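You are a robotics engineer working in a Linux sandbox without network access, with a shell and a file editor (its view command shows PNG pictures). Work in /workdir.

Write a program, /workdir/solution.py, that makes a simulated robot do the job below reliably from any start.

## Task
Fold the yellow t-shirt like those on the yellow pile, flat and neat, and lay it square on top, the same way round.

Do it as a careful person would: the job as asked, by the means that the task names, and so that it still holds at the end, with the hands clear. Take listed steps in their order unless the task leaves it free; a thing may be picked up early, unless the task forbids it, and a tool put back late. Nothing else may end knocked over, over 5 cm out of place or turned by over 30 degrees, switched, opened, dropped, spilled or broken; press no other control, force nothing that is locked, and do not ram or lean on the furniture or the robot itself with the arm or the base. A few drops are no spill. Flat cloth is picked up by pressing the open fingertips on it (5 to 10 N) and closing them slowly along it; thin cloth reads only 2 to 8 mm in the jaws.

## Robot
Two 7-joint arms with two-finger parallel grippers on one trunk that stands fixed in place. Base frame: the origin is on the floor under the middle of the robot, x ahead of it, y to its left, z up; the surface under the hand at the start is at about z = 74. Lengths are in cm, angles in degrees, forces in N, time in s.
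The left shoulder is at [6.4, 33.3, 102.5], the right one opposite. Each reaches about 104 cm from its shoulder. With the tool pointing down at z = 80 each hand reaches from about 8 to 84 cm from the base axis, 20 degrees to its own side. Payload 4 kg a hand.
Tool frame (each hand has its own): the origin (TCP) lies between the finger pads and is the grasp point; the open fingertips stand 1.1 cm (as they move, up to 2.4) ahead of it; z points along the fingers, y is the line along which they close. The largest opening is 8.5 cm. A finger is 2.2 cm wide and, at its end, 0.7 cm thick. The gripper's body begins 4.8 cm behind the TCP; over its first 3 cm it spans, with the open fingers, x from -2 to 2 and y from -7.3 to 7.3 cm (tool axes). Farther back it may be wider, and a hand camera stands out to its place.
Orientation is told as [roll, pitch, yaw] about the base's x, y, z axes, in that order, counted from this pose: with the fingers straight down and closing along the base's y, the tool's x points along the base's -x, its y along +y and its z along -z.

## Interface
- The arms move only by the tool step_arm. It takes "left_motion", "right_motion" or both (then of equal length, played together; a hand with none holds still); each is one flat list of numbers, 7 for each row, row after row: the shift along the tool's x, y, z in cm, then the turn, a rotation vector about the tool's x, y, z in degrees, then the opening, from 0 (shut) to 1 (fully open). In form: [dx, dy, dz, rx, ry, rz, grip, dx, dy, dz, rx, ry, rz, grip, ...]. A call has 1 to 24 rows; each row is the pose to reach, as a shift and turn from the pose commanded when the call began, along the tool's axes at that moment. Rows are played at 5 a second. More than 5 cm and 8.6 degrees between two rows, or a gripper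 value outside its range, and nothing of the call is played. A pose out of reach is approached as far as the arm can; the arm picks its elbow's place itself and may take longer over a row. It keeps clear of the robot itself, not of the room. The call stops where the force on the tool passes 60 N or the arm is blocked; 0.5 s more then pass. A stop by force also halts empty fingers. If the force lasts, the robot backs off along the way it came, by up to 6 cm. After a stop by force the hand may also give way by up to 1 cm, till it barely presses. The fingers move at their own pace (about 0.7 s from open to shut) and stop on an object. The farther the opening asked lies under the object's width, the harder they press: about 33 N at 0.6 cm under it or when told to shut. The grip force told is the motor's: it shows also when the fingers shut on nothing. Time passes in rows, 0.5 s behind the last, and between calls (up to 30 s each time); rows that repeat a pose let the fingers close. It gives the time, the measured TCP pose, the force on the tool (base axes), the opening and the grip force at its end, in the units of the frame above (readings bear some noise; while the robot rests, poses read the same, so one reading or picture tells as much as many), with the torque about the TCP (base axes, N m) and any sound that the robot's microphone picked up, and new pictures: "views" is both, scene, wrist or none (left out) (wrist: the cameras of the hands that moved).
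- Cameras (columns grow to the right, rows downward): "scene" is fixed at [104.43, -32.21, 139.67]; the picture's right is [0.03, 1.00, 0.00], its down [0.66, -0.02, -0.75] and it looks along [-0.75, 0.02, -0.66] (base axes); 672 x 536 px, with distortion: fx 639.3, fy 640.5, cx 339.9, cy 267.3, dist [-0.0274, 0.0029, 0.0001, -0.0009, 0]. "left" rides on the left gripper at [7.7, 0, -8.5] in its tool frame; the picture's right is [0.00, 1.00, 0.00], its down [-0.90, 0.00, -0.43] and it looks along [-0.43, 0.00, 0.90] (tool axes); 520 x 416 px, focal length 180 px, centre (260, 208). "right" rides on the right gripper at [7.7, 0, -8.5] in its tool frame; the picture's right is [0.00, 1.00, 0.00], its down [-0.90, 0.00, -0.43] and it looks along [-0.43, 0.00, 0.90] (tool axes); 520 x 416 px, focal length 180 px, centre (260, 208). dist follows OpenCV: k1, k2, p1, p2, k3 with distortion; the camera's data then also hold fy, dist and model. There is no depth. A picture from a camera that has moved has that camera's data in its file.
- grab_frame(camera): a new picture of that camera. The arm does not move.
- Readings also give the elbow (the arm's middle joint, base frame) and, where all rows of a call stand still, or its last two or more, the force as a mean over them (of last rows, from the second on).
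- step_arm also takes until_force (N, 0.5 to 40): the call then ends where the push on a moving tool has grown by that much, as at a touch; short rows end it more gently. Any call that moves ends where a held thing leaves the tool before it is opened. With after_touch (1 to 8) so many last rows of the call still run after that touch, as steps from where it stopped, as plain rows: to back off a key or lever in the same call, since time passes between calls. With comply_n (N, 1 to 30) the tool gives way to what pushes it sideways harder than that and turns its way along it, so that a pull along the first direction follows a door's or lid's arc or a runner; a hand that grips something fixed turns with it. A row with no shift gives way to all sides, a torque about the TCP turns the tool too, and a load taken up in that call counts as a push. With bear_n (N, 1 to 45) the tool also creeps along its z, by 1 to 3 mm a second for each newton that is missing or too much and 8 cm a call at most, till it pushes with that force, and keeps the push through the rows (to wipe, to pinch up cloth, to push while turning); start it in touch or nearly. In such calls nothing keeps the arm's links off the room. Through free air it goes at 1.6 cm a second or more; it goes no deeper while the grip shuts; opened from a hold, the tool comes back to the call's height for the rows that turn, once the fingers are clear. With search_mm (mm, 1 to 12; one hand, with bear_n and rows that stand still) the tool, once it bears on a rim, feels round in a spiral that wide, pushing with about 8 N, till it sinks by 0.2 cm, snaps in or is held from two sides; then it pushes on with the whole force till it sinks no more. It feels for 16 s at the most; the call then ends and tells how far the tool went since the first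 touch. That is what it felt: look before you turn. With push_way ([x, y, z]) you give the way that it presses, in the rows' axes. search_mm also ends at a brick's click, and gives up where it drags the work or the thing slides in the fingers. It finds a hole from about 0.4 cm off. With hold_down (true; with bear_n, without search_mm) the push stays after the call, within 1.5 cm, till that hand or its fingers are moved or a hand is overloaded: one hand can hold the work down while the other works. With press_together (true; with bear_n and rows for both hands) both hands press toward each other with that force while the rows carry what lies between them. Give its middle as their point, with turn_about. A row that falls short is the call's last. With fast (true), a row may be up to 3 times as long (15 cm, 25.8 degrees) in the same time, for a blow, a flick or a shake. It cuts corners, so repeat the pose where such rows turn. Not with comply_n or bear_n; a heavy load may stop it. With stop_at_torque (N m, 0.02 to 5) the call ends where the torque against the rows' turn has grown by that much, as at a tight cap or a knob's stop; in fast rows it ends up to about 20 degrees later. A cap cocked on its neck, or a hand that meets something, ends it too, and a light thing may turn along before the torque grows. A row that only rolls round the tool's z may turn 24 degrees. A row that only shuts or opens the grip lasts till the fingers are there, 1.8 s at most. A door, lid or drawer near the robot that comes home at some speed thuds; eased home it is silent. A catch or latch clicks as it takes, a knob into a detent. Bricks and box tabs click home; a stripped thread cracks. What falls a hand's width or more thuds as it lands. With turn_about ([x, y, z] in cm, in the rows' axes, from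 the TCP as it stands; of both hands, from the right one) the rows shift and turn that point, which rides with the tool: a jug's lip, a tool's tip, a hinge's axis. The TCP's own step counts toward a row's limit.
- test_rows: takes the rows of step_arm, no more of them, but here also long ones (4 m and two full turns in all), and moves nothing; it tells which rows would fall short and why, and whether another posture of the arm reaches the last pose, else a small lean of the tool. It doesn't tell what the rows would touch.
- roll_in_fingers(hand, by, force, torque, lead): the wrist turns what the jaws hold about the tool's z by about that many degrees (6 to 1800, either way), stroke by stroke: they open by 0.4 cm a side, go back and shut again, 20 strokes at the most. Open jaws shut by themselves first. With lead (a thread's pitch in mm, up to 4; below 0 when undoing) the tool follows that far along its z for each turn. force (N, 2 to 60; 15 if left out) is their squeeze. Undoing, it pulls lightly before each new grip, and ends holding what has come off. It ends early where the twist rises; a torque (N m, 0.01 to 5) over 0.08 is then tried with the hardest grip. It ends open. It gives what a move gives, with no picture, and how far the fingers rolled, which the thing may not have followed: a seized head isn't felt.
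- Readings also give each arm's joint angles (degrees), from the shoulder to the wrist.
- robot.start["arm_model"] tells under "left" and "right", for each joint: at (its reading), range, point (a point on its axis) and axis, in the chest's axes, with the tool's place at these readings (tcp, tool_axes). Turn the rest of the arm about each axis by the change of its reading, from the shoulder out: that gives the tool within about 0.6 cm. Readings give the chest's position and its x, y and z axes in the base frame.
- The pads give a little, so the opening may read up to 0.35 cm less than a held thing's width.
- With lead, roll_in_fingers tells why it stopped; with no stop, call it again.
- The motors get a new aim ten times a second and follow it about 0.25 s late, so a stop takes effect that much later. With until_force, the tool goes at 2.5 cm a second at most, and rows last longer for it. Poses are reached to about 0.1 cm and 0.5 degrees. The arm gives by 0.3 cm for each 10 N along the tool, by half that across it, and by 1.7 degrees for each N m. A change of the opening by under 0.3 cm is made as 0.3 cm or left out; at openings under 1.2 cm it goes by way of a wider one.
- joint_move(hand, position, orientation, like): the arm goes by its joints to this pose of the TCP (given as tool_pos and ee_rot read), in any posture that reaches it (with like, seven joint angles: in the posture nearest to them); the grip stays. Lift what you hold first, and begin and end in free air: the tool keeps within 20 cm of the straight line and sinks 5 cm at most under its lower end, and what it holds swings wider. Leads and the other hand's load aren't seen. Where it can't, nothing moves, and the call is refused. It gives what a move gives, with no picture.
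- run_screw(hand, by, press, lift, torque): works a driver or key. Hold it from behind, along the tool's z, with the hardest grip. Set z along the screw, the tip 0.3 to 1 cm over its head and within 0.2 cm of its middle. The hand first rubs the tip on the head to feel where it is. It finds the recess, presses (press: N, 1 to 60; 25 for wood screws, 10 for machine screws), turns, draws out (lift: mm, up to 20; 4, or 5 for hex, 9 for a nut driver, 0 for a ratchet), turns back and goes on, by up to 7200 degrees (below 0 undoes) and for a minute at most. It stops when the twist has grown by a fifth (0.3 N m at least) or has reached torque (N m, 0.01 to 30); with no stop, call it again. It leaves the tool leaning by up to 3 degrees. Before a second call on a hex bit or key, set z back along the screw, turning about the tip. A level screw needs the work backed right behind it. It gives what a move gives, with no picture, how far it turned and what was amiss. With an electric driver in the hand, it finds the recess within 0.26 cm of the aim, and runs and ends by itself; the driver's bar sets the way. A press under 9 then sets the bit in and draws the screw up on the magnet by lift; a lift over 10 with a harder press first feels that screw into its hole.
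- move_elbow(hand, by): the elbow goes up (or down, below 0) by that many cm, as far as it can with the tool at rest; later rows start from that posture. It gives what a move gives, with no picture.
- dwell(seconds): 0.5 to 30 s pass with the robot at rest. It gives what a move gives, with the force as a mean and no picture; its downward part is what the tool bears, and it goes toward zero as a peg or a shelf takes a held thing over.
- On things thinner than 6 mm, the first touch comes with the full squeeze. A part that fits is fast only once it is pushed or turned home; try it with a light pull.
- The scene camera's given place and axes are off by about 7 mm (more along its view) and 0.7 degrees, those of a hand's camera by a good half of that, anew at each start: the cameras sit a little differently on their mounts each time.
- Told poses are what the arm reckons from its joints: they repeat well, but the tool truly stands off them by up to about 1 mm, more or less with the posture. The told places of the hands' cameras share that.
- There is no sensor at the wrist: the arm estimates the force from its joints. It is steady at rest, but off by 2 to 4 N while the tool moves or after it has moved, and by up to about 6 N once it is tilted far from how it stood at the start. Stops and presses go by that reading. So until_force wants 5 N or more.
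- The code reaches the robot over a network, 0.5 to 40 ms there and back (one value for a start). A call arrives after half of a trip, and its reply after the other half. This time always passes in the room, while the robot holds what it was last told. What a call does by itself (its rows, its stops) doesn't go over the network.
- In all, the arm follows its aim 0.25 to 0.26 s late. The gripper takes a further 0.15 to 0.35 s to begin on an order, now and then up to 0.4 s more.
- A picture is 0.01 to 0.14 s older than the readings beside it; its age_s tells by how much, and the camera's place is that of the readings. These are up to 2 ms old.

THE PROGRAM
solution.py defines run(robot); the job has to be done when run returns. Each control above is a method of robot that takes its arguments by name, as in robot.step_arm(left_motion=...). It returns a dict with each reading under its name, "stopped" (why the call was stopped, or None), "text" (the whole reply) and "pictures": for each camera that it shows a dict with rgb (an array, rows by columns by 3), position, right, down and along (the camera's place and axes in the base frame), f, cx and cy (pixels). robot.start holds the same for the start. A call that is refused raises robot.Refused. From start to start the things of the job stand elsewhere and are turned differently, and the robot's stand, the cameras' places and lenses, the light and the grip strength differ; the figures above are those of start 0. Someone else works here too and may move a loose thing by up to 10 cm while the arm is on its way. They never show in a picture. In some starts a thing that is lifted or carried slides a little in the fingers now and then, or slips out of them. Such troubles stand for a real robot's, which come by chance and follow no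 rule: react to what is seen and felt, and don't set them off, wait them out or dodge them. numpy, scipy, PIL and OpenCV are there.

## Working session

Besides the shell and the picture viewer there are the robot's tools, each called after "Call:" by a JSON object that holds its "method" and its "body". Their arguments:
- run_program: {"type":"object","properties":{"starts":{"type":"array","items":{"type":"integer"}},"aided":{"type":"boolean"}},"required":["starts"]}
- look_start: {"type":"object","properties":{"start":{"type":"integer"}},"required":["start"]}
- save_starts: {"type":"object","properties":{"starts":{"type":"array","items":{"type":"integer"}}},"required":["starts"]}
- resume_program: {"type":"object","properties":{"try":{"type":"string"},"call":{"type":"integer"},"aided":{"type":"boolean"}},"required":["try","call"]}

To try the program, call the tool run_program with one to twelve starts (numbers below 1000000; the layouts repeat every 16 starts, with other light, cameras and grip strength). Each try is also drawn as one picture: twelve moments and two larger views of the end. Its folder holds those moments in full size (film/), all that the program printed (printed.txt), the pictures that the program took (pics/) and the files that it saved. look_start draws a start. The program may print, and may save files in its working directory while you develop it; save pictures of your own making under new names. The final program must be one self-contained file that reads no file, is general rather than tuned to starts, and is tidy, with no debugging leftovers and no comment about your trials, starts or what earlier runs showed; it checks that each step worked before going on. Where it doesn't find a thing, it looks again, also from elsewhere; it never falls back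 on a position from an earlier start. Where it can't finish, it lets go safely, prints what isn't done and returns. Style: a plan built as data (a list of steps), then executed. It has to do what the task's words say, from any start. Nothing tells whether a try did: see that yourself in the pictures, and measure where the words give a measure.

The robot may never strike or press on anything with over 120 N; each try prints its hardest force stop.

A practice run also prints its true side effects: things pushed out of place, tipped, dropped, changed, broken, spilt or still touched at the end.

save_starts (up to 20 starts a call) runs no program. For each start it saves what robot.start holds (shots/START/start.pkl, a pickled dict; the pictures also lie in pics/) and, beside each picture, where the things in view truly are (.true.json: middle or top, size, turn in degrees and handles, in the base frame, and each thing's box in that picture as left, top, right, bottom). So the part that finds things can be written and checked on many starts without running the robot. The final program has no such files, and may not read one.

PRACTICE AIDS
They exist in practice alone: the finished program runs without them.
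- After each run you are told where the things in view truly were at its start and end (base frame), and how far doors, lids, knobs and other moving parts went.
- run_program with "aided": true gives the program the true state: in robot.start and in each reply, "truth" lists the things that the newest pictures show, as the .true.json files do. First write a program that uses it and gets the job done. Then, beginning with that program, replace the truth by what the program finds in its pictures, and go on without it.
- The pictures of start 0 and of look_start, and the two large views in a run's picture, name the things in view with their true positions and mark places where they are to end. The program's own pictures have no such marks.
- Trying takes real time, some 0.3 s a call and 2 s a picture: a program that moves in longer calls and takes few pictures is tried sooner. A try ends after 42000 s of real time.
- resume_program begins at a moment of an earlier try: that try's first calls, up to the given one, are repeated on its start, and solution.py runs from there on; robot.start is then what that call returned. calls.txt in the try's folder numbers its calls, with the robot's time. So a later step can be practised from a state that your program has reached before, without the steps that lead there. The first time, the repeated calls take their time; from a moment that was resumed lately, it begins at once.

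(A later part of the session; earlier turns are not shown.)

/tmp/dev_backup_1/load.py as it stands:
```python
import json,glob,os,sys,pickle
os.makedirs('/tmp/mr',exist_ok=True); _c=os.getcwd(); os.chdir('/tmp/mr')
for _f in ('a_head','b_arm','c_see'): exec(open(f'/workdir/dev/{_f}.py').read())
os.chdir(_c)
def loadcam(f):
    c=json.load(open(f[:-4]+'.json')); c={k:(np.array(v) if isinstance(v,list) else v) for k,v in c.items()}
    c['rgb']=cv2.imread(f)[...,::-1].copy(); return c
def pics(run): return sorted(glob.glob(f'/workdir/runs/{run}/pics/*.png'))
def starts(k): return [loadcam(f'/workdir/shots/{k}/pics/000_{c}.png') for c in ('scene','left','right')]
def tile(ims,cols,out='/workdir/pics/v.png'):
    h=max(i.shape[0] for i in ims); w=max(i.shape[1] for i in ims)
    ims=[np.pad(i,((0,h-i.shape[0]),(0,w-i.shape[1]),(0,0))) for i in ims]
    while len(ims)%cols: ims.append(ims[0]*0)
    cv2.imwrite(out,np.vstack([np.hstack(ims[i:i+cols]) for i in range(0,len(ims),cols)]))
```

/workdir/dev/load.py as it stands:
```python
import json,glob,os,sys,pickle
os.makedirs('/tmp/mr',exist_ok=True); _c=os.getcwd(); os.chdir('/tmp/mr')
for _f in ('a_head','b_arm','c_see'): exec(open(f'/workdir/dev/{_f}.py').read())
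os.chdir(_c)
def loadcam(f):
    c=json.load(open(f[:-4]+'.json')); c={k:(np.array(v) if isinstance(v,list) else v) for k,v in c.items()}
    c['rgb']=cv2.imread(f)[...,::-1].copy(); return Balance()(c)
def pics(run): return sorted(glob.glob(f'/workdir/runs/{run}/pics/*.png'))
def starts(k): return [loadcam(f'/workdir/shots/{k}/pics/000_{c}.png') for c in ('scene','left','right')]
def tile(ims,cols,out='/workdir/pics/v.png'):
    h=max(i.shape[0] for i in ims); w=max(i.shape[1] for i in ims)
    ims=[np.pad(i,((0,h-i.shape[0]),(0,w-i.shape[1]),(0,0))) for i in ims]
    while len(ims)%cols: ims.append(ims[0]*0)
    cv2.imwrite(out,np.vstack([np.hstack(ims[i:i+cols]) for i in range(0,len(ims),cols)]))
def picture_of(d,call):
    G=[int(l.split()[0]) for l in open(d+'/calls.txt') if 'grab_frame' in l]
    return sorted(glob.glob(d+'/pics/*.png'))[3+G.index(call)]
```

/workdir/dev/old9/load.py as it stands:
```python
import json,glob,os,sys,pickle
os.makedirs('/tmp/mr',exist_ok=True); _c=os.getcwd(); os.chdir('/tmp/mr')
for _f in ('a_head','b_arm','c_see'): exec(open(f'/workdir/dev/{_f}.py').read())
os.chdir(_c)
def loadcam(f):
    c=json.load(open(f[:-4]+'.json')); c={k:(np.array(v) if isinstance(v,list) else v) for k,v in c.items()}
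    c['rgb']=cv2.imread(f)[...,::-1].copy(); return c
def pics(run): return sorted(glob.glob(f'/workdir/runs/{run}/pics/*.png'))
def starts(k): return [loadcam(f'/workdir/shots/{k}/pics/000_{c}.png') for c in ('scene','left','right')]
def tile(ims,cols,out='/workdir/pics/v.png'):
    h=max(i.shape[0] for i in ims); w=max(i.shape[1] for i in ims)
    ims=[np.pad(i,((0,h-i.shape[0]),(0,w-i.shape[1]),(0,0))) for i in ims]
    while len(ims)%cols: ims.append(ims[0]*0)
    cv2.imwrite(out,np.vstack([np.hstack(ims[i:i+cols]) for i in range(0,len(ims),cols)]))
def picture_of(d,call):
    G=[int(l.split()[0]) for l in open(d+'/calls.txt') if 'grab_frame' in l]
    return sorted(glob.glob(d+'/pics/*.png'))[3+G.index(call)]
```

```bash
cd /workdir; sed -n 218,430p dev/d_job.py
```

```text
            self.move_pile(self.home, near=3)
        if abs(turn_between(self.pile.up, self.home.up)) > 25:
            raise Setback("the pile stands turned against how it stood")


# ---------------------------------------------------------------- handling cloth

@dataclass
class Grip:
    """A place to pinch, and the direction from the cloth's edge inward."""
    place: np.ndarray
    inward: np.ndarray
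    headings: tuple = ()                        # where the hand may face; if given, only the outer finger gathers
    opening: float = 3.2
    least: float = 0.17                         # the opening that means a good hold


def facing(direction):
    """The headings of a hand whose jaws close across this direction."""
    return angle(direction), angle(-direction)


def ramp(drop, drag):
    """The way (distance from its end, height) along which cloth that hangs down by `drop` is laid and dragged."""
    return [(drop + drag, drop + 3), (drop - 3, drop - 4)]


class Hands(Bench):
    """Pinches, lays and lets go of cloth."""

    def __init__(self, robot):
        super().__init__(robot)
        self.taken = {}                         # each hand's pose just after its last pinch

    def holding(self):
        return [hand for hand in HANDS if self.opening[hand] == 0 and HELD <= self.width(hand) < 1.5]

    def check_hold(self, hands):
        if not set(hands) <= set(self.holding()):
            raise Setback("the cloth has slipped from the fingers")

    def press_and_shut(self, low, shifts, clear, press):
        self.go({hand: (low[hand] + clear * UP,) for hand in low})
        before = {hand: self.push(hand) for hand in low}
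        self.go({"step": 0.5, **{hand: (low[hand] - 0.9 * UP,) for hand in low}}, until_force=6)

        def deeper(hand, least):
            return self.tip(hand) - UP * np.clip((press - self.push(hand) + before[hand]) / 18, least, 0.5)

        touch = {h: (round(float(self.tip(h)[2] - low[h][2]), 2), self.push(h)) for h in low}  #dev
        self.go({hand: (deeper(hand, 0.15) - 0.2 * abs(self.axes(hand)[2, 0]) * UP,) for hand in low})
        mid = {h: self.push(h) for h in low}  #dev
        deep = {hand: deeper(hand, 0) for hand in low}
        self.go({hand: (deep[hand],) for hand in low},
                {"rows": 3, **{hand: (deep[hand] + shifts[hand], None, 1.5) for hand in low}},
                {hand: (None, None, 0) for hand in low}, {hand: (deep[hand] + shifts[hand] + 2.5 * UP,) for hand in low})
        for h in low: log(f'   pinch {h} at {r1(low[h])} head {wrap(heading_of(self.axes(h))):.0f} lean {np.degrees(np.arcsin(self.axes(h)[2,0])):.0f} shift {np.linalg.norm(shifts[h]):.1f} touch {touch[h]} F {before[h]} {mid[h]} width {self.width(h)} t={self.state["clock"]}')  #dev

    def pinch(self, grips, rest=0.35, clear=1.0):
        """Pinches cloth that lies `rest` high and lifts it a little."""
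        axes = self.stances({hand: above(grip.place, rest) for hand, grip in grips.items()},
                            {hand: grip.headings or [bearing(hand, grip.place)] for hand, grip in grips.items()}, PINCHING)
        shifts = {hand: axes[hand][:, 1] * (axes[hand][:2, 1] @ grip.inward) * bool(grip.headings) * grip.opening / 2
                  for hand, grip in grips.items()}
        for attempt in range(3):
            low = {hand: above(grip.place + 0.5 * attempt * grip.inward, rest) + heel(axes[hand]) for hand, grip in grips.items()}
            if attempt == 0:
                self.travel({hand: (low[hand] + (clear + 1 + sag(axes[hand])) * UP - 6 * axes[hand][:, 2], axes[hand], grip.opening)
                             for hand, grip in grips.items()})
            else:
                self.go({hand: (low[hand] + clear * UP,) for hand in low},
                        {hand: (None, None, grip.opening) for hand, grip in grips.items()})
            self.press_and_shut(low, shifts, clear, 8 + attempt)
            self.taken.update({hand: (self.tip(hand), axes[hand]) for hand in grips})
            grips = {hand: grip for hand, grip in grips.items() if self.width(hand) < (grip.least if attempt < 2 else HELD)}
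            if not grips:
                return
        raise Setback("the fingers found no hold")

    def tauten(self, most):
        """Draws the hands apart, to this span at most, until the cloth pulls, and eases off again."""
        def at(span):
            return {hand: (above(middle + sign * span / 2 * line, 11),) for hand, sign in zip(HANDS, (-1, 1))}

        left, right = (self.tip(hand)[:2] for hand in HANDS)
        middle, line = (left + right) / 2, unit(right - left)
        self.go(at(self.span()))
        taut = self.go({"step": 0.3, **at(max(most, self.span() + 1))}, until_force=5)
        log(f'   tauten {apart(left, right):.1f} -> {self.span():.1f} of {most:.1f} taut {taut} F {self.state["left_force"]} {self.state["right_force"]} w {self.width("left")} {self.width("right")}')  #dev
        self.go(at(max(self.span() - 1 - 0.8 * taut, apart(left, right))))
        self.check_hold(HANDS)

    def lay(self, ends, trail, path, rest, manner, support=0.0, pace=3.5):
        """Hangs what both hands hold at the start of a path (see ramp) and lays it down along that,
        so that it trails from the hands, which come to `ends`, in the direction `trail`."""
        left, right = (self.tip(hand) for hand in HANDS)
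        line = ends["right"] - ends["left"]
        turn = wrap(angle(line) - angle(right - left))
        low = self.stances({hand: above(ends[hand], support + rest) for hand in HANDS},
                           {hand: [heading_of(self.axes(hand)) + turn] for hand in HANDS}, manner)
        descent, high = [], low
        for back, height in [(0, rest), (3, rest + 2)] + path[::-1]:
            tips = {hand: above(ends[hand] + trail * back, support + height + sag(low[hand]) * (height < 8)) for hand in HANDS}
            if height > 8:
                high = self.stances(tips, {hand: [heading_of(low[hand])] for hand in HANDS}, ALOFT, high)
            descent.insert(0, {"step": pace if back else pace / 2, **{hand: (tips[hand], high[hand]) for hand in HANDS}})
        start, goal, ascent = (left + right) / 2, (tips["left"] + tips["right"]) / 2, []
        for rise, share, step in ((0.45, 0.2, 4.5), (0.95, 0.55, 4.5), (1, 1, pace + 1)):
            centre = start + (goal - start) * (share, share, rise)
            span = np.linalg.norm(line) if share == 1 else min(self.span(), np.linalg.norm(line) - 0.8)
            half = np.r_[way(angle(line) - turn * (1 - share)) * span / 2, 0]
            ascent.append({"step": step, **{hand: (centre + sign * half, between(self.axes(hand), high[hand], share))
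                                            for hand, sign in zip(HANDS, (-1, 1))}})
        for legs in filter(None, (ascent + [{"rows": round(11 / pace)}], descent[1:-3], descent[-3:])):
            self.go(*legs)
            self.check_hold(HANDS)
            if support: self.picture('scene'); self.picture('left'); self.picture('right'); self.show('on pile')  #dev
            else: log('   F', self.state['left_force'], self.state['right_force'], 'w', self.width('left'), self.width('right'), 'span', round(self.span(), 1))  #dev
        self.show(f'laid, turn {turn:.0f}')  #dev

    def let_go(self, strokes, opening=3.2):
        """Opens, the finger on the cloth's side staying where it is, smooths the pinched edge by a stroke, and rises."""
        jaws = {hand: self.axes(hand)[:, 1] * (1, 1, 0) for hand in strokes}
        wide = {hand: self.tip(hand) + jaws[hand] * (jaws[hand][:2] @ unit(strokes[hand])) * opening / 2 for hand in strokes}
        ends = {hand: wide[hand] + np.r_[strokes[hand], 0.1] for hand in strokes}
        self.go({hand: (None, None, 1.4) for hand in strokes}, {"rows": 2, **{hand: (wide[hand], None, opening) for hand in strokes}},
                {"step": 1.5, **{hand: (ends[hand],) for hand in strokes}},
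                {hand: (ends[hand] + 4 * UP - 3 * self.axes(hand)[:, 2],) for hand in strokes})


# ---------------------------------------------------------------- the job

HALF = 22.5                                     # from the hem to where the sides are held for the cross fold
RIGHT, LEFT = 7.3, -6.6                         # the lines along which the halved shirt is held for its side folds
PATS = [(6.3, -5.5), (6.3, 4.5), (-6.3, 4.5), (-6.3, -5.5)]

# Parts of the shirt: how far from the hem they are held, how far apart at most, and what hangs lowest from them.
LEVEL = {"hem": 3.5, "shoulder": 39.0, "sleeve": 35.0}
WIDEST = {"hem": 30.5, "shoulder": 30.5, "sleeve": 42.0}
TAIL = {"hem": "sleeve", "waist": "sleeve", "sleeve": "hem", "shoulder": "hem", "neck": "hem", None: "hem"}

# Where the hands work on the shirt, in its axes: the left hand, the right hand, their height.
FLAT_STATIONS = [((-8.5, 36), (-2, -3), 0), ((-14, 1), (14, 1), 0), ((-14, 52), (14, 52), 44),
                 ((-13, 39), (13, 39), 0), ((-13, -9), (13, -9), 42), ((-14.5, HALF), (14.5, HALF), 0)]
DIAGONAL_STATIONS = [((22, 0), (-22, 0), 0), ((22, 34), (-22, 34), 30), ((22, 0), (12, 27), 0)]
HALVED_STATIONS = [((-14.5, HALF), (14.5, HALF), 0), ((-14.5, 48), (14.5, 48), 25),
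                   ((RIGHT, HALF), (RIGHT, 41), 0), ((RIGHT, HALF), (RIGHT, 41), 20)]
PILE_STATIONS = [((RIGHT, -10), (RIGHT, 8), 8), ((LEFT, -10), (LEFT, 8), 6)]

# Points of the shirt's right half, and the free room that the cloth or a hand needs there.
FLAT_ROOM = [(0, 0, 3), (BODY, 0, 3), (BODY, 15, 3), (22.5, 33, 1.5), (12, 42, 3), (0, LENGTH, 3), (4, 15, 3), (7, 29, 3),
             (14, 2, 7.5), (13, 39, 7.5), (10, 50, 0), (10, -6, 0)]
DIAGONAL_ROOM = [(23, 0, 8), (0, 0, 3), (0, 14, 3), (20, 14, 2), (10, 27, 6), (0, 28, 5)]
HALVED_ROOM = [(0, HALF - 3, 3), (BODY, HALF - 3, 2), (14.5, HALF, 7.5), (22.5, 33, 1), (8, 33, 3), (BODY, LENGTH, 3), (7, LENGTH, 7.5), (12, 49, 0)]


def cramping(frames, needs, room, most=np.inf):
    """A cost for shirts in these frames lacking the free room that they need."""
    return sum(over(min(need, most) - room(frames.at(sign * x, y))) ** 2 / 4 for x, y, need in needs for sign in (-1, 1))


def reaching(frames, stations):
    """A cost for the arms reaching the stations in these frames."""
    return sum(effort(hand, frames.at(*at), height) for *ats, height in stations for hand, at in zip(HANDS, ats))


def twisting(frames, stations):
    """A cost for the left hand having to face away from the frames' axis to find reach and room at the stations."""
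    cost, up, twists = 0, angle(frames.up), np.arange(0, 61, 15)[:, None, None]
    for left, right, height in stations:
        left, right = above(frames.at(*left), height), above(frames.at(*right), height)
        axes = tool(up + wrap(bearing("left", left) - up).clip(-twists, twists), np.arange(20, 51, 10)[:, None])
        gap = room_between(body("left", left, axes), body("right", right, tool(up)))
        cost = cost + ((twists / 30) ** 2 + over(strain("left", left, axes[..., 2]) + 0.5) + over(7 - gap) / 2).min((0, 1))
    return cost


def pushing(starts, ends):
    """A cost for pushing a pile between these frames, which takes two strokes unless it goes along one of its axes."""
    midway, turn = Frame(starts.origin, unit(starts.up + ends.up)), np.abs(turn_between(starts.up, ends.up))
    x, y = midway.own(ends.origin)
    cost = turn / 18 + over(turn - CURVING * np.maximum(np.abs(x), np.abs(y)))
    for along, across, axis in ((x, y, midway.right), (y, x, midway.up)):
        lean = lean_needed("right", starts.origin - 14 * np.sign(along)[..., None] * axis, 0)
        cost = cost + (np.abs(along) > np.maximum(PARKED, np.abs(across) / 5)) * (0.9 + np.abs(along) / 24 + over(lean - 6) / 3)
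    return cost


class Job(Hands):
    """The steps of the plan."""

    def __init__(self, robot):
        super().__init__(robot)
        self.place = self.spot = self.parking = self.waiting = None
        self.shirt = self.view = self.edges = self.collar = self.diagonal = None
        self.parts = {}                         # what part of the shirt each hand took last
        self.lead = None, "neck"                # where to pick the shirt up (None: by its sharpest tip), and what part that is
        self.holds = []                         # the parts by which it can be laid flatter, best first
        self.lays = 0                           # how often it has been laid so
        self.hem_next = False
        self.stacked = False                    # whether it may lie on the pile

    def rank(self, frames, stations, needs, cost, count):
        """The best frames to work in and their costs, by reach, by the room on the table and between the arms."""
        cost = (cost + reaching(frames, stations) / 3 + cramping(frames, needs, lambda xy: ROOM.read(self.room, xy))
                + 2 * cramping(frames, needs, lambda xy: ROOM.read(self.inside, xy), 3))
        best = np.argsort(cost)[:6 * count]
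        frames, cost = frames[best], cost[best]
        crowds = np.array([crowding(frames.at(*left), frames.at(*right), height) for left, right, height in stations])
        cost = cost + (crowds / 3 + 2 * over(crowds - 2)).sum(0)
        best = np.argsort(cost)[:count]
        return frames[best], cost[best]
```

```bash
cd /workdir; sed -n 430,682p dev/d_job.py
```

```text
    def best_frame(self, frames, stations, needs, cost):
        frames, cost = self.rank(frames, stations, needs, cost + cramping(frames, needs, self.pile_gap), 50)
        log(f'   best frame cost {cost.min():.1f}')  #dev
        return frames[0]

    def frames(self, y, turns):
        """Frames with the point (0, y) anywhere on the table's near part, their collars turned so far from straight in."""
        points = ROOM.xy[::4, ::4][(self.inside[::4, ::4] > 2) & (self.room[::4, ::4] > 3)]
        points = points[apart(points, SHOULDER["left"][:2]) < 110]
        ups = np.tile(turned(self.into, turns), (len(points), 1))
        return Frame(np.repeat(points, len(turns), 0) - y * ups, ups)

    def pile_places(self, turns):
        """Frames into which the pile can be pushed, its own first, and their costs."""
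        centres = ROOM.xy[::4, ::4][self.inside[::4, ::4] > 8]
        centres = np.r_[[self.pile.origin], centres[apart(centres, self.pile.origin) < 45]]
        piles = Frame(np.tile(centres, (len(turns), 1)), turned(self.pile.up, np.repeat(turns, len(centres))))
        corners = np.array([piles.at(*corner) for corner in CORNERS * self.half])
        cost = (over(26 - apart(piles.at(0, -self.half[1] - 3.3), SHOULDER["right"][:2])) ** 2 / 12
                + over(14 - ROOM.read(self.inside, piles.origin)) ** 2 / 6 + (over(3 - ROOM.read(self.room, corners)) ** 2).sum(0))
        return piles, np.r_[0, cost[1:]]

    def choose_places(self):
        """Chooses where the pile takes the shirt, where the shirt is spread, and where the pile waits meanwhile."""
        self.view = self.shirt_view(self.shots[-1], self.pile.origin + 25 * left_of(self.into), 60, 1.5)
        self.place = self.view.centre
        parkings, cost = self.pile_places([0, -12, -24])
        beside = Frame(parkings.origin + 35 * left_of(self.into) - 28 * self.into, self.into)
        cost += (reaching(parkings, PILE_STATIONS) + twisting(parkings, PILE_STATIONS) + pushing(parkings, self.pile) / 2
                 + cramping(beside, HALVED_ROOM, lambda xy: ROOM.read(self.room, xy)) / 4
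                 + over(lean_needed("right", beside.at(RIGHT, 36), 0).clip(0, 60) - 8) / 5)
        waitings, waiting_cost = self.pile_places([0])
        onward = cost + pushing(waitings[:, None], parkings) / 2
        trip = pushing(self.pile, waitings)
        spots, spot_cost = self.rank(self.frames(LENGTH / 2, np.arange(0, 151, 5)), FLAT_STATIONS, FLAT_ROOM, 0, 600)
        cost = (spot_cost[:, None] + waiting_cost + trip + onward.min(1)
                + cramping(spots, FLAT_ROOM, lambda xy: self.pile_gap(xy[:, None], waitings))
                + over(2 - self.pile_gap(self.view.rim[::6, None], waitings).min(0)) ** 2 / 2 * (trip > 0))
        spot, waiting = np.unravel_index(np.argmin(cost), cost.shape)
        self.spot, self.waiting, self.parking = spots[spot], waitings[waiting], parkings[np.argmin(onward[waiting])]
        log(f'   PLACES spot {self.uv(self.spot.at(0, 22))} up {wrap(angle(self.spot.up) - angle(self.into)):.0f} cost {spot_cost[spot]:.1f} {cost.min():.1f}; pile {self.uv(self.pile.origin)} up {wrap(angle(self.pile.up) - angle(self.into)):.0f} waits {self.uv(self.waiting.origin)} parks {self.uv(self.parking.origin)} own {r1(self.pile.own(self.parking.origin))} turn {turn_between(self.pile.up, self.parking.up):.0f}')  #dev

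    def uv(self, p): return r1([(p - SHOULDER["left"][:2]) @ -left_of(self.into), p @ self.into - self.edge])  #dev
  #dev
    def place_is_clear(self):
        return apart(self.pile.origin, self.waiting.origin) < PARKED

    def clear_place(self):
        """Slides the pile to where it waits, unless it is there."""
        self.move_pile(self.waiting, self.view)

    def look_at_shirt(self, height=52, level=0.4):
        self.view = self.shirt_view(self.look(self.place, height), self.place, height=level)
        return self.view

    def find_shirt(self):
        for attempt in range(5):
            place = self.place if attempt == 0 else self.spot.at(0, LENGTH / 2) + 20 * (attempt - 1) / 3 * way(120 * attempt)
            with suppress(Setback):
                view = self.shirt_view(self.look(place, 40 if attempt == 0 else 55), place, 60)
                self.place = view.centre
                return view if apart(view.centre, place) < 8 else self.look_at_shirt(46)
        self.stacked = self.edges is not None
        raise Setback("the shirt is not on the table")

    def take(self, part, grips, **heights):
        self.parts.update(dict.fromkeys(grips, part))
        self.pinch(grips, **heights)

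    def pick_up(self):
        """The right hand takes the shirt off the pile, or off the table."""
        stacked, self.stacked = self.stacked, False
        if stacked:
            self.travel({"left": self.rest_pose("left")})
            self.take(None, {"right": Grip(self.pile.at(4.5, 4), -self.pile.right, opening=3.0)}, rest=self.top + 1.5, clear=3.5)
            self.go({"right": (self.tip("right") + 25 * UP,)})
            return
        view, (place, part) = self.find_shirt(), self.lead
        scores = view.sharpness() if place is None else -apart(view.rim, place) / 20
        point, inward = view.grip(scores - over(effort("right", view.rim) - 2) / 10 - over(5 - self.free(view.rim)) / 30
                                  - over(1.5 - ROOM.read(self.inside, view.rim)))
        view.draw(f'v{self.calls:03d}_tip', self.spot, marks=[point]); self.tell(self.spot); log('   lead', part, place is not None)  #dev
        self.take(part, {"right": Grip(point + 1.8 * inward, inward, opening=3.5)}, clear=2.5)

    def draw_out(self, tries=4):
        """Hangs the shirt from one hand and draws it out on the table; the other hand takes its far end.
        Unless the hands then hold the ends of a diagonal, the same is done again from that end."""
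        if not tries:
            raise Setback("the shirt does not hang out to its length")
        holder = self.holding()[0]
        taker, part = other(holder), self.parts[holder]
        first, last = (self.spot.at(-10, 47), self.spot.at(-2, -3))[::1 if holder == "right" else -1]
        top, tail = above(first, 52), first + 0.22 * (last - first)
        self.place, self.lead, self.lays = self.spot.at(0, LENGTH / 2), (None, None), 0
        self.stacked, self.overlap = False, np.zeros(2)
        self.go({holder: (above(self.tip(holder)[:2], np.clip(self.tip(holder)[2] - TABLE_Z + 14, 0, 52)),)},
                {holder: (top, tool(bearing(holder, top)))}, {"rows": 2}, {holder: (above(last, 11), tool(bearing(holder, last)))})
        self.check_hold([holder])
        self.show(f'drawn out by {holder} {part}')  #dev
        self.travel({taker: view_pose(taker, tail, 30)})
        view = self.shirt_view(self.picture(taker), tail, 36)
        point, inward = view.grip(apart(view.rim, last) - over(effort(taker, view.rim) - 3) - 5 * over(0.5 - ROOM.read(self.inside, view.rim)))
        view.draw(f'v{self.calls:03d}_tail', self.spot, marks=[point]); self.tell(self.spot)  #dev
        if effort(taker, point) > 50:
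            raise Setback("the shirt's far end is out of reach")
        bundled = apart(point, last) < max(29, apart(view.rim, last).max() - 5)
        again = bundled or part not in ("neck", "sleeve", "hem")
        log('   tail', round(apart(point, last), 1), again)  #dev
        if again:
            self.clear([holder])
        self.take(None if bundled else TAIL[part], {taker: Grip(point + 1.8 * inward, inward, opening=3.5)})
        if again:
            self.draw_out(tries - 1)

    def lay_diagonal(self):
        """Lays the shirt down by its diagonal, and the right hand lets go."""
        self.tauten(min(self.span() + 8, 45))
        x, y, turn = (a.ravel() for a in np.meshgrid(np.arange(-14, 23, 3), np.arange(14, 48, 3), np.arange(-70, 31, 10)))
        self.diagonal = frame = self.best_frame(Frame(self.spot.at(x, y), way(angle(-self.spot.up) + turn)), DIAGONAL_STATIONS,
                                                DIAGONAL_ROOM, np.hypot(x - 10, y - 26) / 15 + np.abs(turn + 20) / 30)
        ends = {"left": frame.at(self.span() / 2, 0), "right": frame.at(-self.span() / 2, 0)}
        self.lay(ends, frame.up, ramp(27, 7), 1.3, LOOSE)
        self.let_go({"right": -frame.up})
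        self.place, self.lead = frame.at(4, 15), (ends["right"], self.parts["right"])

    def open_out(self):
        """Takes the rim that lies farthest from the diagonal, and lays the shirt by that and by what the left hand holds.
        Where the diagonal ends at the neck, these are the corners of the hem."""
        frame, held, by_neck = self.diagonal, self.tip("left")[:2], self.parts["right"] == "neck"
        view = self.look_at_shirt(44)
        x, y = frame.own(view.rim)
        point, inward = view.grip(0.94 * y + 0.34 * x - 9 * over(apart(view.rim, held) - 34) - over(effort("right", view.rim) - 3))
        view.draw(f'v{self.calls:03d}_corner', self.spot, marks=[point]); self.tell(self.spot); log('   corner', by_neck, r1(frame.own(point)), round(apart(point, held), 1), 'effort', round(effort('right', point), 1), 'area', round(view.area(view.mask)))  #dev
        self.hem_next = not by_neck
        if not by_neck and view.area(view.mask) > 950:
            return self.clear(["left"])
        if apart(point, held) < 16.5 or frame.own(point)[1] < 12 or ROOM.read(self.inside, point) < 0:
            raise Setback("no second corner shows")
        self.take("hem" if by_neck else None, {"right": Grip(point + 2 * inward, inward, opening=3.5)})
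        self.lay_flat("hem")

    def lay_flat(self, part):
        """Lays the shirt, held by its hem or by its top, on the working place."""
        self.tauten(max(WIDEST[part], self.span() + 3.5))
        y, half = LEVEL[part], self.span() / 2
        trail = self.spot.up if part == "hem" else -self.spot.up
        self.place = self.spot.at(0, LENGTH / 2)
        self.lay({"left": self.spot.at(-half, y), "right": self.spot.at(half, y)}, trail, ramp(max(y + 1.7, LENGTH - y), 8), 0.9, LOOSE)
        self.let_go({hand: -1.5 * trail for hand in HANDS})

    def end_grips(self, part):
        """Grips on the corners of the hem, the shoulders or the sleeves, and a cost for laying the shirt by them."""
        view, grips = self.view, {}
        x, y = self.shirt.own(view.rim)
        for hand, side in zip(HANDS, (-x, x)):
            scores = {"hem": np.minimum(side, BODY + 2) - y, "shoulder": side + 0.75 * y - 3 * over(side - 14.5),
                      "sleeve": side - 0.3 * np.abs(y - 33) - over(26 - y)}[part]
            point, inward = view.grip(scores - 9 * over(1 - ROOM.read(self.inside, view.rim)))
            grips[hand] = Grip(point + 2.3 * inward, inward, facing(self.shirt.right), 3.0)
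        left, right = (grips[hand].place for hand in HANDS)
        return grips, (effort("left", left) / 3 + effort("right", right) / 3 + 3 * max(crowding(left, right, height) for height in (0, 11))
                       + over(20 - apart(left, right)) + over(abs(wrap(angle(right - left) - angle(self.spot.right))) - 110))

    def lies_flat(self, misfit, slack):
        """Whether the shirt lies spread and face up."""
        view, upper = self.view, flat_shape()[1] > 15
        log(f'[{self.calls}] t={self.state["clock"]} FLAT top {np.abs(misfit[upper]).mean():.2f} max {np.abs(misfit[upper]).max():.1f} low {np.abs(misfit[~upper]).mean():.2f} wrinkles {view.wrinkles(self.shirt, 2 * BODY, 20, 39):.2f} area {view.area(view.mask):.0f} print {view.area(view.print):.0f} at {r1(self.shirt.own(view.emblem))} collar {view.collar(self.shirt)} middle {r1(self.spot.own(self.shirt.at(0, 22)))} turn {wrap(angle(self.shirt.up) - angle(self.spot.up)):.0f} slack {slack:.2f}'); view.draw(f'v{self.calls:03d}_flat', self.shirt, flat_shape()); self.tell(self.shirt)  #dev
        return view.area(view.print) > 76 and abs(wrap(angle(self.shirt.up) - angle(self.spot.up))) < 45 and slack > max(
            np.abs(misfit[upper]).mean() / 0.45, np.abs(misfit[upper]).max() / 1.3, np.abs(misfit[~upper]).mean() / 0.9,
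            apart(self.shirt.at(0, PRINT), view.emblem) / 1.3, view.wrinkles(self.shirt, 2 * BODY, 20, 39) / 0.2)

    def see_open(self):
        """Looks whether the shirt lies flat, and if not, by what it can be laid flatter or else picked up."""
        self.clear_place()
        view, self.holds = self.look_at_shirt(), []
        self.shirt, misfit = view.fit_spread(self.spot.up)
        self.place, area = view.centre, view.area(view.mask)
        self.lead = (self.shirt.at(6.5 if view.face_up else -6.5, 43), "neck") if area > 880 else (None, None)
        if self.lies_flat(misfit, 1 + 0.15 * self.lays):
            return
        if area < 880 or area > 1100 and not view.face_up:
            raise Setback("the shirt does not lie open and face up")
        left, right = (grip.place for grip in self.end_grips("shoulder")[0].values())
        top = "shoulder" if apart(left, right) > (20 if self.lays == 0 else 22) else "sleeve"
        parts = ("hem", top) if self.hem_next else (top, "hem")
        self.holds = [part for part in parts[:1 if self.lays else 2] if self.end_grips(part)[1] < 9]
        log('   holds', [(p, round(self.end_grips(p)[1], 1), r1([self.shirt.own(g.place) for g in self.end_grips(p)[0].values()])) for p in parts])  #dev
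        if not self.holds or self.lays >= (3 if abs(self.shirt.own(view.emblem)[0]) > 3 else 6):
            raise Setback("the shirt does not come to lie flat")

    def spread(self):
        """Lays the shirt by its top and its hem in turn until it lies flat.
        Only a wide hold at the top brings the side seams to its edges."""
        while self.holds:
            if self.state["clock"] > V['stop']: raise Setback('cut')  #dev
            part, self.lays = self.holds[0], self.lays + 1
            self.take(part, self.end_grips(part)[0])
            self.lay_flat(part)
            self.hem_next = part != "hem" and self.span() > 25
            self.see_open()

    def halved_place(self):
        """Where the halved shirt is to lie: clear of the pile, and turned so that the left hand twists little to and from there."""
        def twist(frame, *held):
            return angle(frame.up) - bearing("left", frame.at(*held))

        frames, parked = self.frames(33, np.arange(-30, 101, 5)), self.parking
        cost = (cramping(frames, HALVED_ROOM, lambda xy: self.pile_gap(xy, parked) - 2)
                + (wrap(twist(frames, -BODY, HALF) - twist(self.shirt, -BODY, HALF)) / 75) ** 2
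                + (wrap(twist(frames, RIGHT, HALF) - twist(parked, RIGHT, -10)) / 45) ** 2
                + apart(frames.at(0, 33), self.place) / 40 + lean_needed("right", frames.at(RIGHT, 42), 0).clip(0) / 8)
        return self.best_frame(frames, HALVED_STATIONS, HALVED_ROOM, cost)

    def fold_half(self):
        """Hangs the shirt by the middles of its sides and lays it down, the hem's half underneath."""
        flat, self.shirt, self.hem_next = self.shirt, self.halved_place(), False
        middle = flat.at(0, flat.own(self.view.emblem)[1] - PRINT + HALF)
        headings = facing(way(angle(flat.right) - 0.35 * wrap(angle(self.shirt.up) - angle(flat.up))))
        log('   HALVED at', self.uv(self.shirt.at(0, 33)), 'up', round(wrap(angle(self.shirt.up) - angle(self.into))))  #dev
        self.take("waist", {hand: Grip(middle + out * (min(self.view.extent(middle, out), BODY + 1) - 1.7), -out, headings)
                            for hand, out in zip(HANDS, (-flat.right, flat.right))})
        half, trail = self.span() / 2 + 1, self.shirt.up
        self.lay({"left": self.shirt.at(-half, HALF), "right": self.shirt.at(half, HALF)}, trail, ramp(HALF, 4), 1.1, LAYING)
        self.let_go({hand: -1.5 * trail for hand in HANDS})
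        self.place = self.shirt.at(0, 33)

    def see_halved(self):
        """Finds the halved shirt's axes from its fold and its print. If it does not lie well, it is opened again by its sleeves."""
        view = self.look_at_shirt(40, 0.6)
        if view.area(view.print) < 50:
            raise Setback("the halved shirt does not show its print")
        fold, _, misfit = view.fit(lambda: both_sides(((1, 0), (13, 0), 6)), Frame(view.emblem - 4.5 * self.shirt.up, self.shirt.up))
        x, y = fold.own(view.grid.xy[view.print])
        self.shirt = shirt = Frame(fold.at(x.mean(), y.max() - EARS), fold.up)
        self.place, self.collar, near = shirt.at(0, 33), view.collar(shirt), EARS - y.max()
        far = [view.extent(shirt.at(at, 0), shirt.up) for at in (-13, LEFT, RIGHT, 13)]
        sides = [view.extent(shirt.at(0, near + 2), out) for out in (-shirt.right, shirt.right)]
        self.edges = near, max(LENGTH - 0.3, far[1], far[2])
        log(f'[{self.calls}] t={self.state["clock"]} HALVED near {near:.1f} far {r1(far)} sides {r1(sides)} crooked {np.abs(misfit).mean():.2f} wrinkles {view.wrinkles(shirt, 20, near + 1, 39):.2f} print {view.area(view.print):.0f} collar {self.collar}'); view.draw(f'v{self.calls:03d}_halved', shirt, flat_shape()); self.tell(shirt)  #dev
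        if (abs(near - 21.3) > 2.1 or min(far) < 38.5 or max(far) > LENGTH + 2.5 or min(sides) < BODY - 3
                or np.abs(misfit).mean() > 0.8 or view.wrinkles(shirt, 20, near + 1, 39) > 0.3):
            grips, cost = self.end_grips("sleeve")
            if cost < 9:
                self.clear_place()
                self.take("sleeve", grips)
                self.lay_flat("sleeve")
            raise Setback("the halves did not lie neatly on each other")

    def fetch_pile(self):
        """Measures the pile anew, for someone may have moved it, and slides it into the reach of both hands."""
        before = self.pile
        self.measure_pile(before)
```

```bash
cd /workdir; python3 dev/ann2.py 017 flat,halved 5 0.62 74 79; cat dev/ann2.py dev/during.py
```

```text
19
# usage: ann2.py BATCH kinds cols scale start:maxcall|start:a-b ...
exec(open('/workdir/dev/load.py').read())
import re,ast
ims=[]; sc=float(sys.argv[4])
for spec in sys.argv[5:]:
    k,rng=(spec.split(':')+['9999'])[:2]; a,b=([0]+[int(x) for x in rng.split('-')])[-2:]
    d=f'/workdir/runs/{sys.argv[1]}_start{k}'
    T=[l for l in open(d+'/log.txt') if l.startswith('   truth')]
    fs=[f for f in sorted(glob.glob(d+'/v*.png')) if not f.endswith('pile.png')]
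    for f,l in zip(fs,T):
        c=int(os.path.basename(f)[1:4])
        if f[:-4].split('_')[-1] not in sys.argv[2].split(',') or not a<=c<=b: continue
        own=ast.literal_eval(re.search(r'own (\[\[.*?\]\])',l).group(1)); neck=ast.literal_eval(re.search(r'neck (\[\[.*?\]\])',l).group(1)); im=cv2.imread(f)
        im=cv2.resize(im,None,fx=sc,fy=sc,interpolation=cv2.INTER_CUBIC)
        for p,t in zip(own+neck,('h','H','S','s','n')):
            q=(int((p[0]+32)*5*sc),int((54-p[1]-20*('stacked' in f))*5*sc)); cv2.circle(im,q,2,(0,0,255),-1); cv2.putText(im,t,(q[0]+3,q[1]),0,.5,(0,0,200),1)
        cv2.putText(im,k+' '+os.path.basename(f)[1:-4],(3,14),0,.5,(255,255,255),1)
        ims.append(im)
tile(ims,int(sys.argv[3])); print(len(ims))
exec(open('/workdir/dev/load.py').read())
import re
ims=[]; B=sys.argv[1]; step=sys.argv[2]; cam=sys.argv[3]
for k in sys.argv[4:]:
    d=f'/workdir/runs/{B}_start{k}'; L=open(d+'/log.txt').read().replace('np.float64','').split('\n')
    A=[int(l.split()[0]) for l in open(d+'/calls.txt') if 'grab_frame' in l]; G=[g for g in A if cam in picture_of(d,g)[-12:]]
    steps=[(re.match(r'== (.*) t=',l).group(1),int(l.split()[-1])) for l in L if l.startswith('== ')]
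    piles=[(int(re.match(r'\[(\d+)',l).group(1)),l) for l in L if re.match(r'\[\d+\] t=\S+ pile',l)]
    i=[i for i,(s,c) in enumerate(steps) if s.startswith(step)][-1]; c0,c1=steps[i][1],steps[i+1][1]
    pl=[l for c,l in piles if c<c0][-1]; o=np.array(eval(re.search(r'pile (\[.*?\])',pl)[1]))
    for g in ([x for x in G if c0-1<=x<=c1+1]+[None]*5)[:5]:
        if g is None: ims.append(np.zeros((300,380,3),np.uint8)); continue
        shot=loadcam(picture_of(d,g))
        if cam=='scene':
            p=project(shot,above(o,10)); dist=apart(above(o,5),shot['position']); r=22/dist*shot['f']; s=190/r
            im=cv2.warpAffine(shot['rgb'][...,::-1],np.array([[s,0,190-s*p[0]],[0,s,150-s*p[1]]]),(380,300),flags=cv2.INTER_CUBIC)
        else: im=cv2.resize(shot['rgb'][...,::-1],(380,300))
        cv2.putText(im,f'{k} {g}',(3,14),0,.5,(255,255,255),1); ims.append(im)
tile(ims,5)
```

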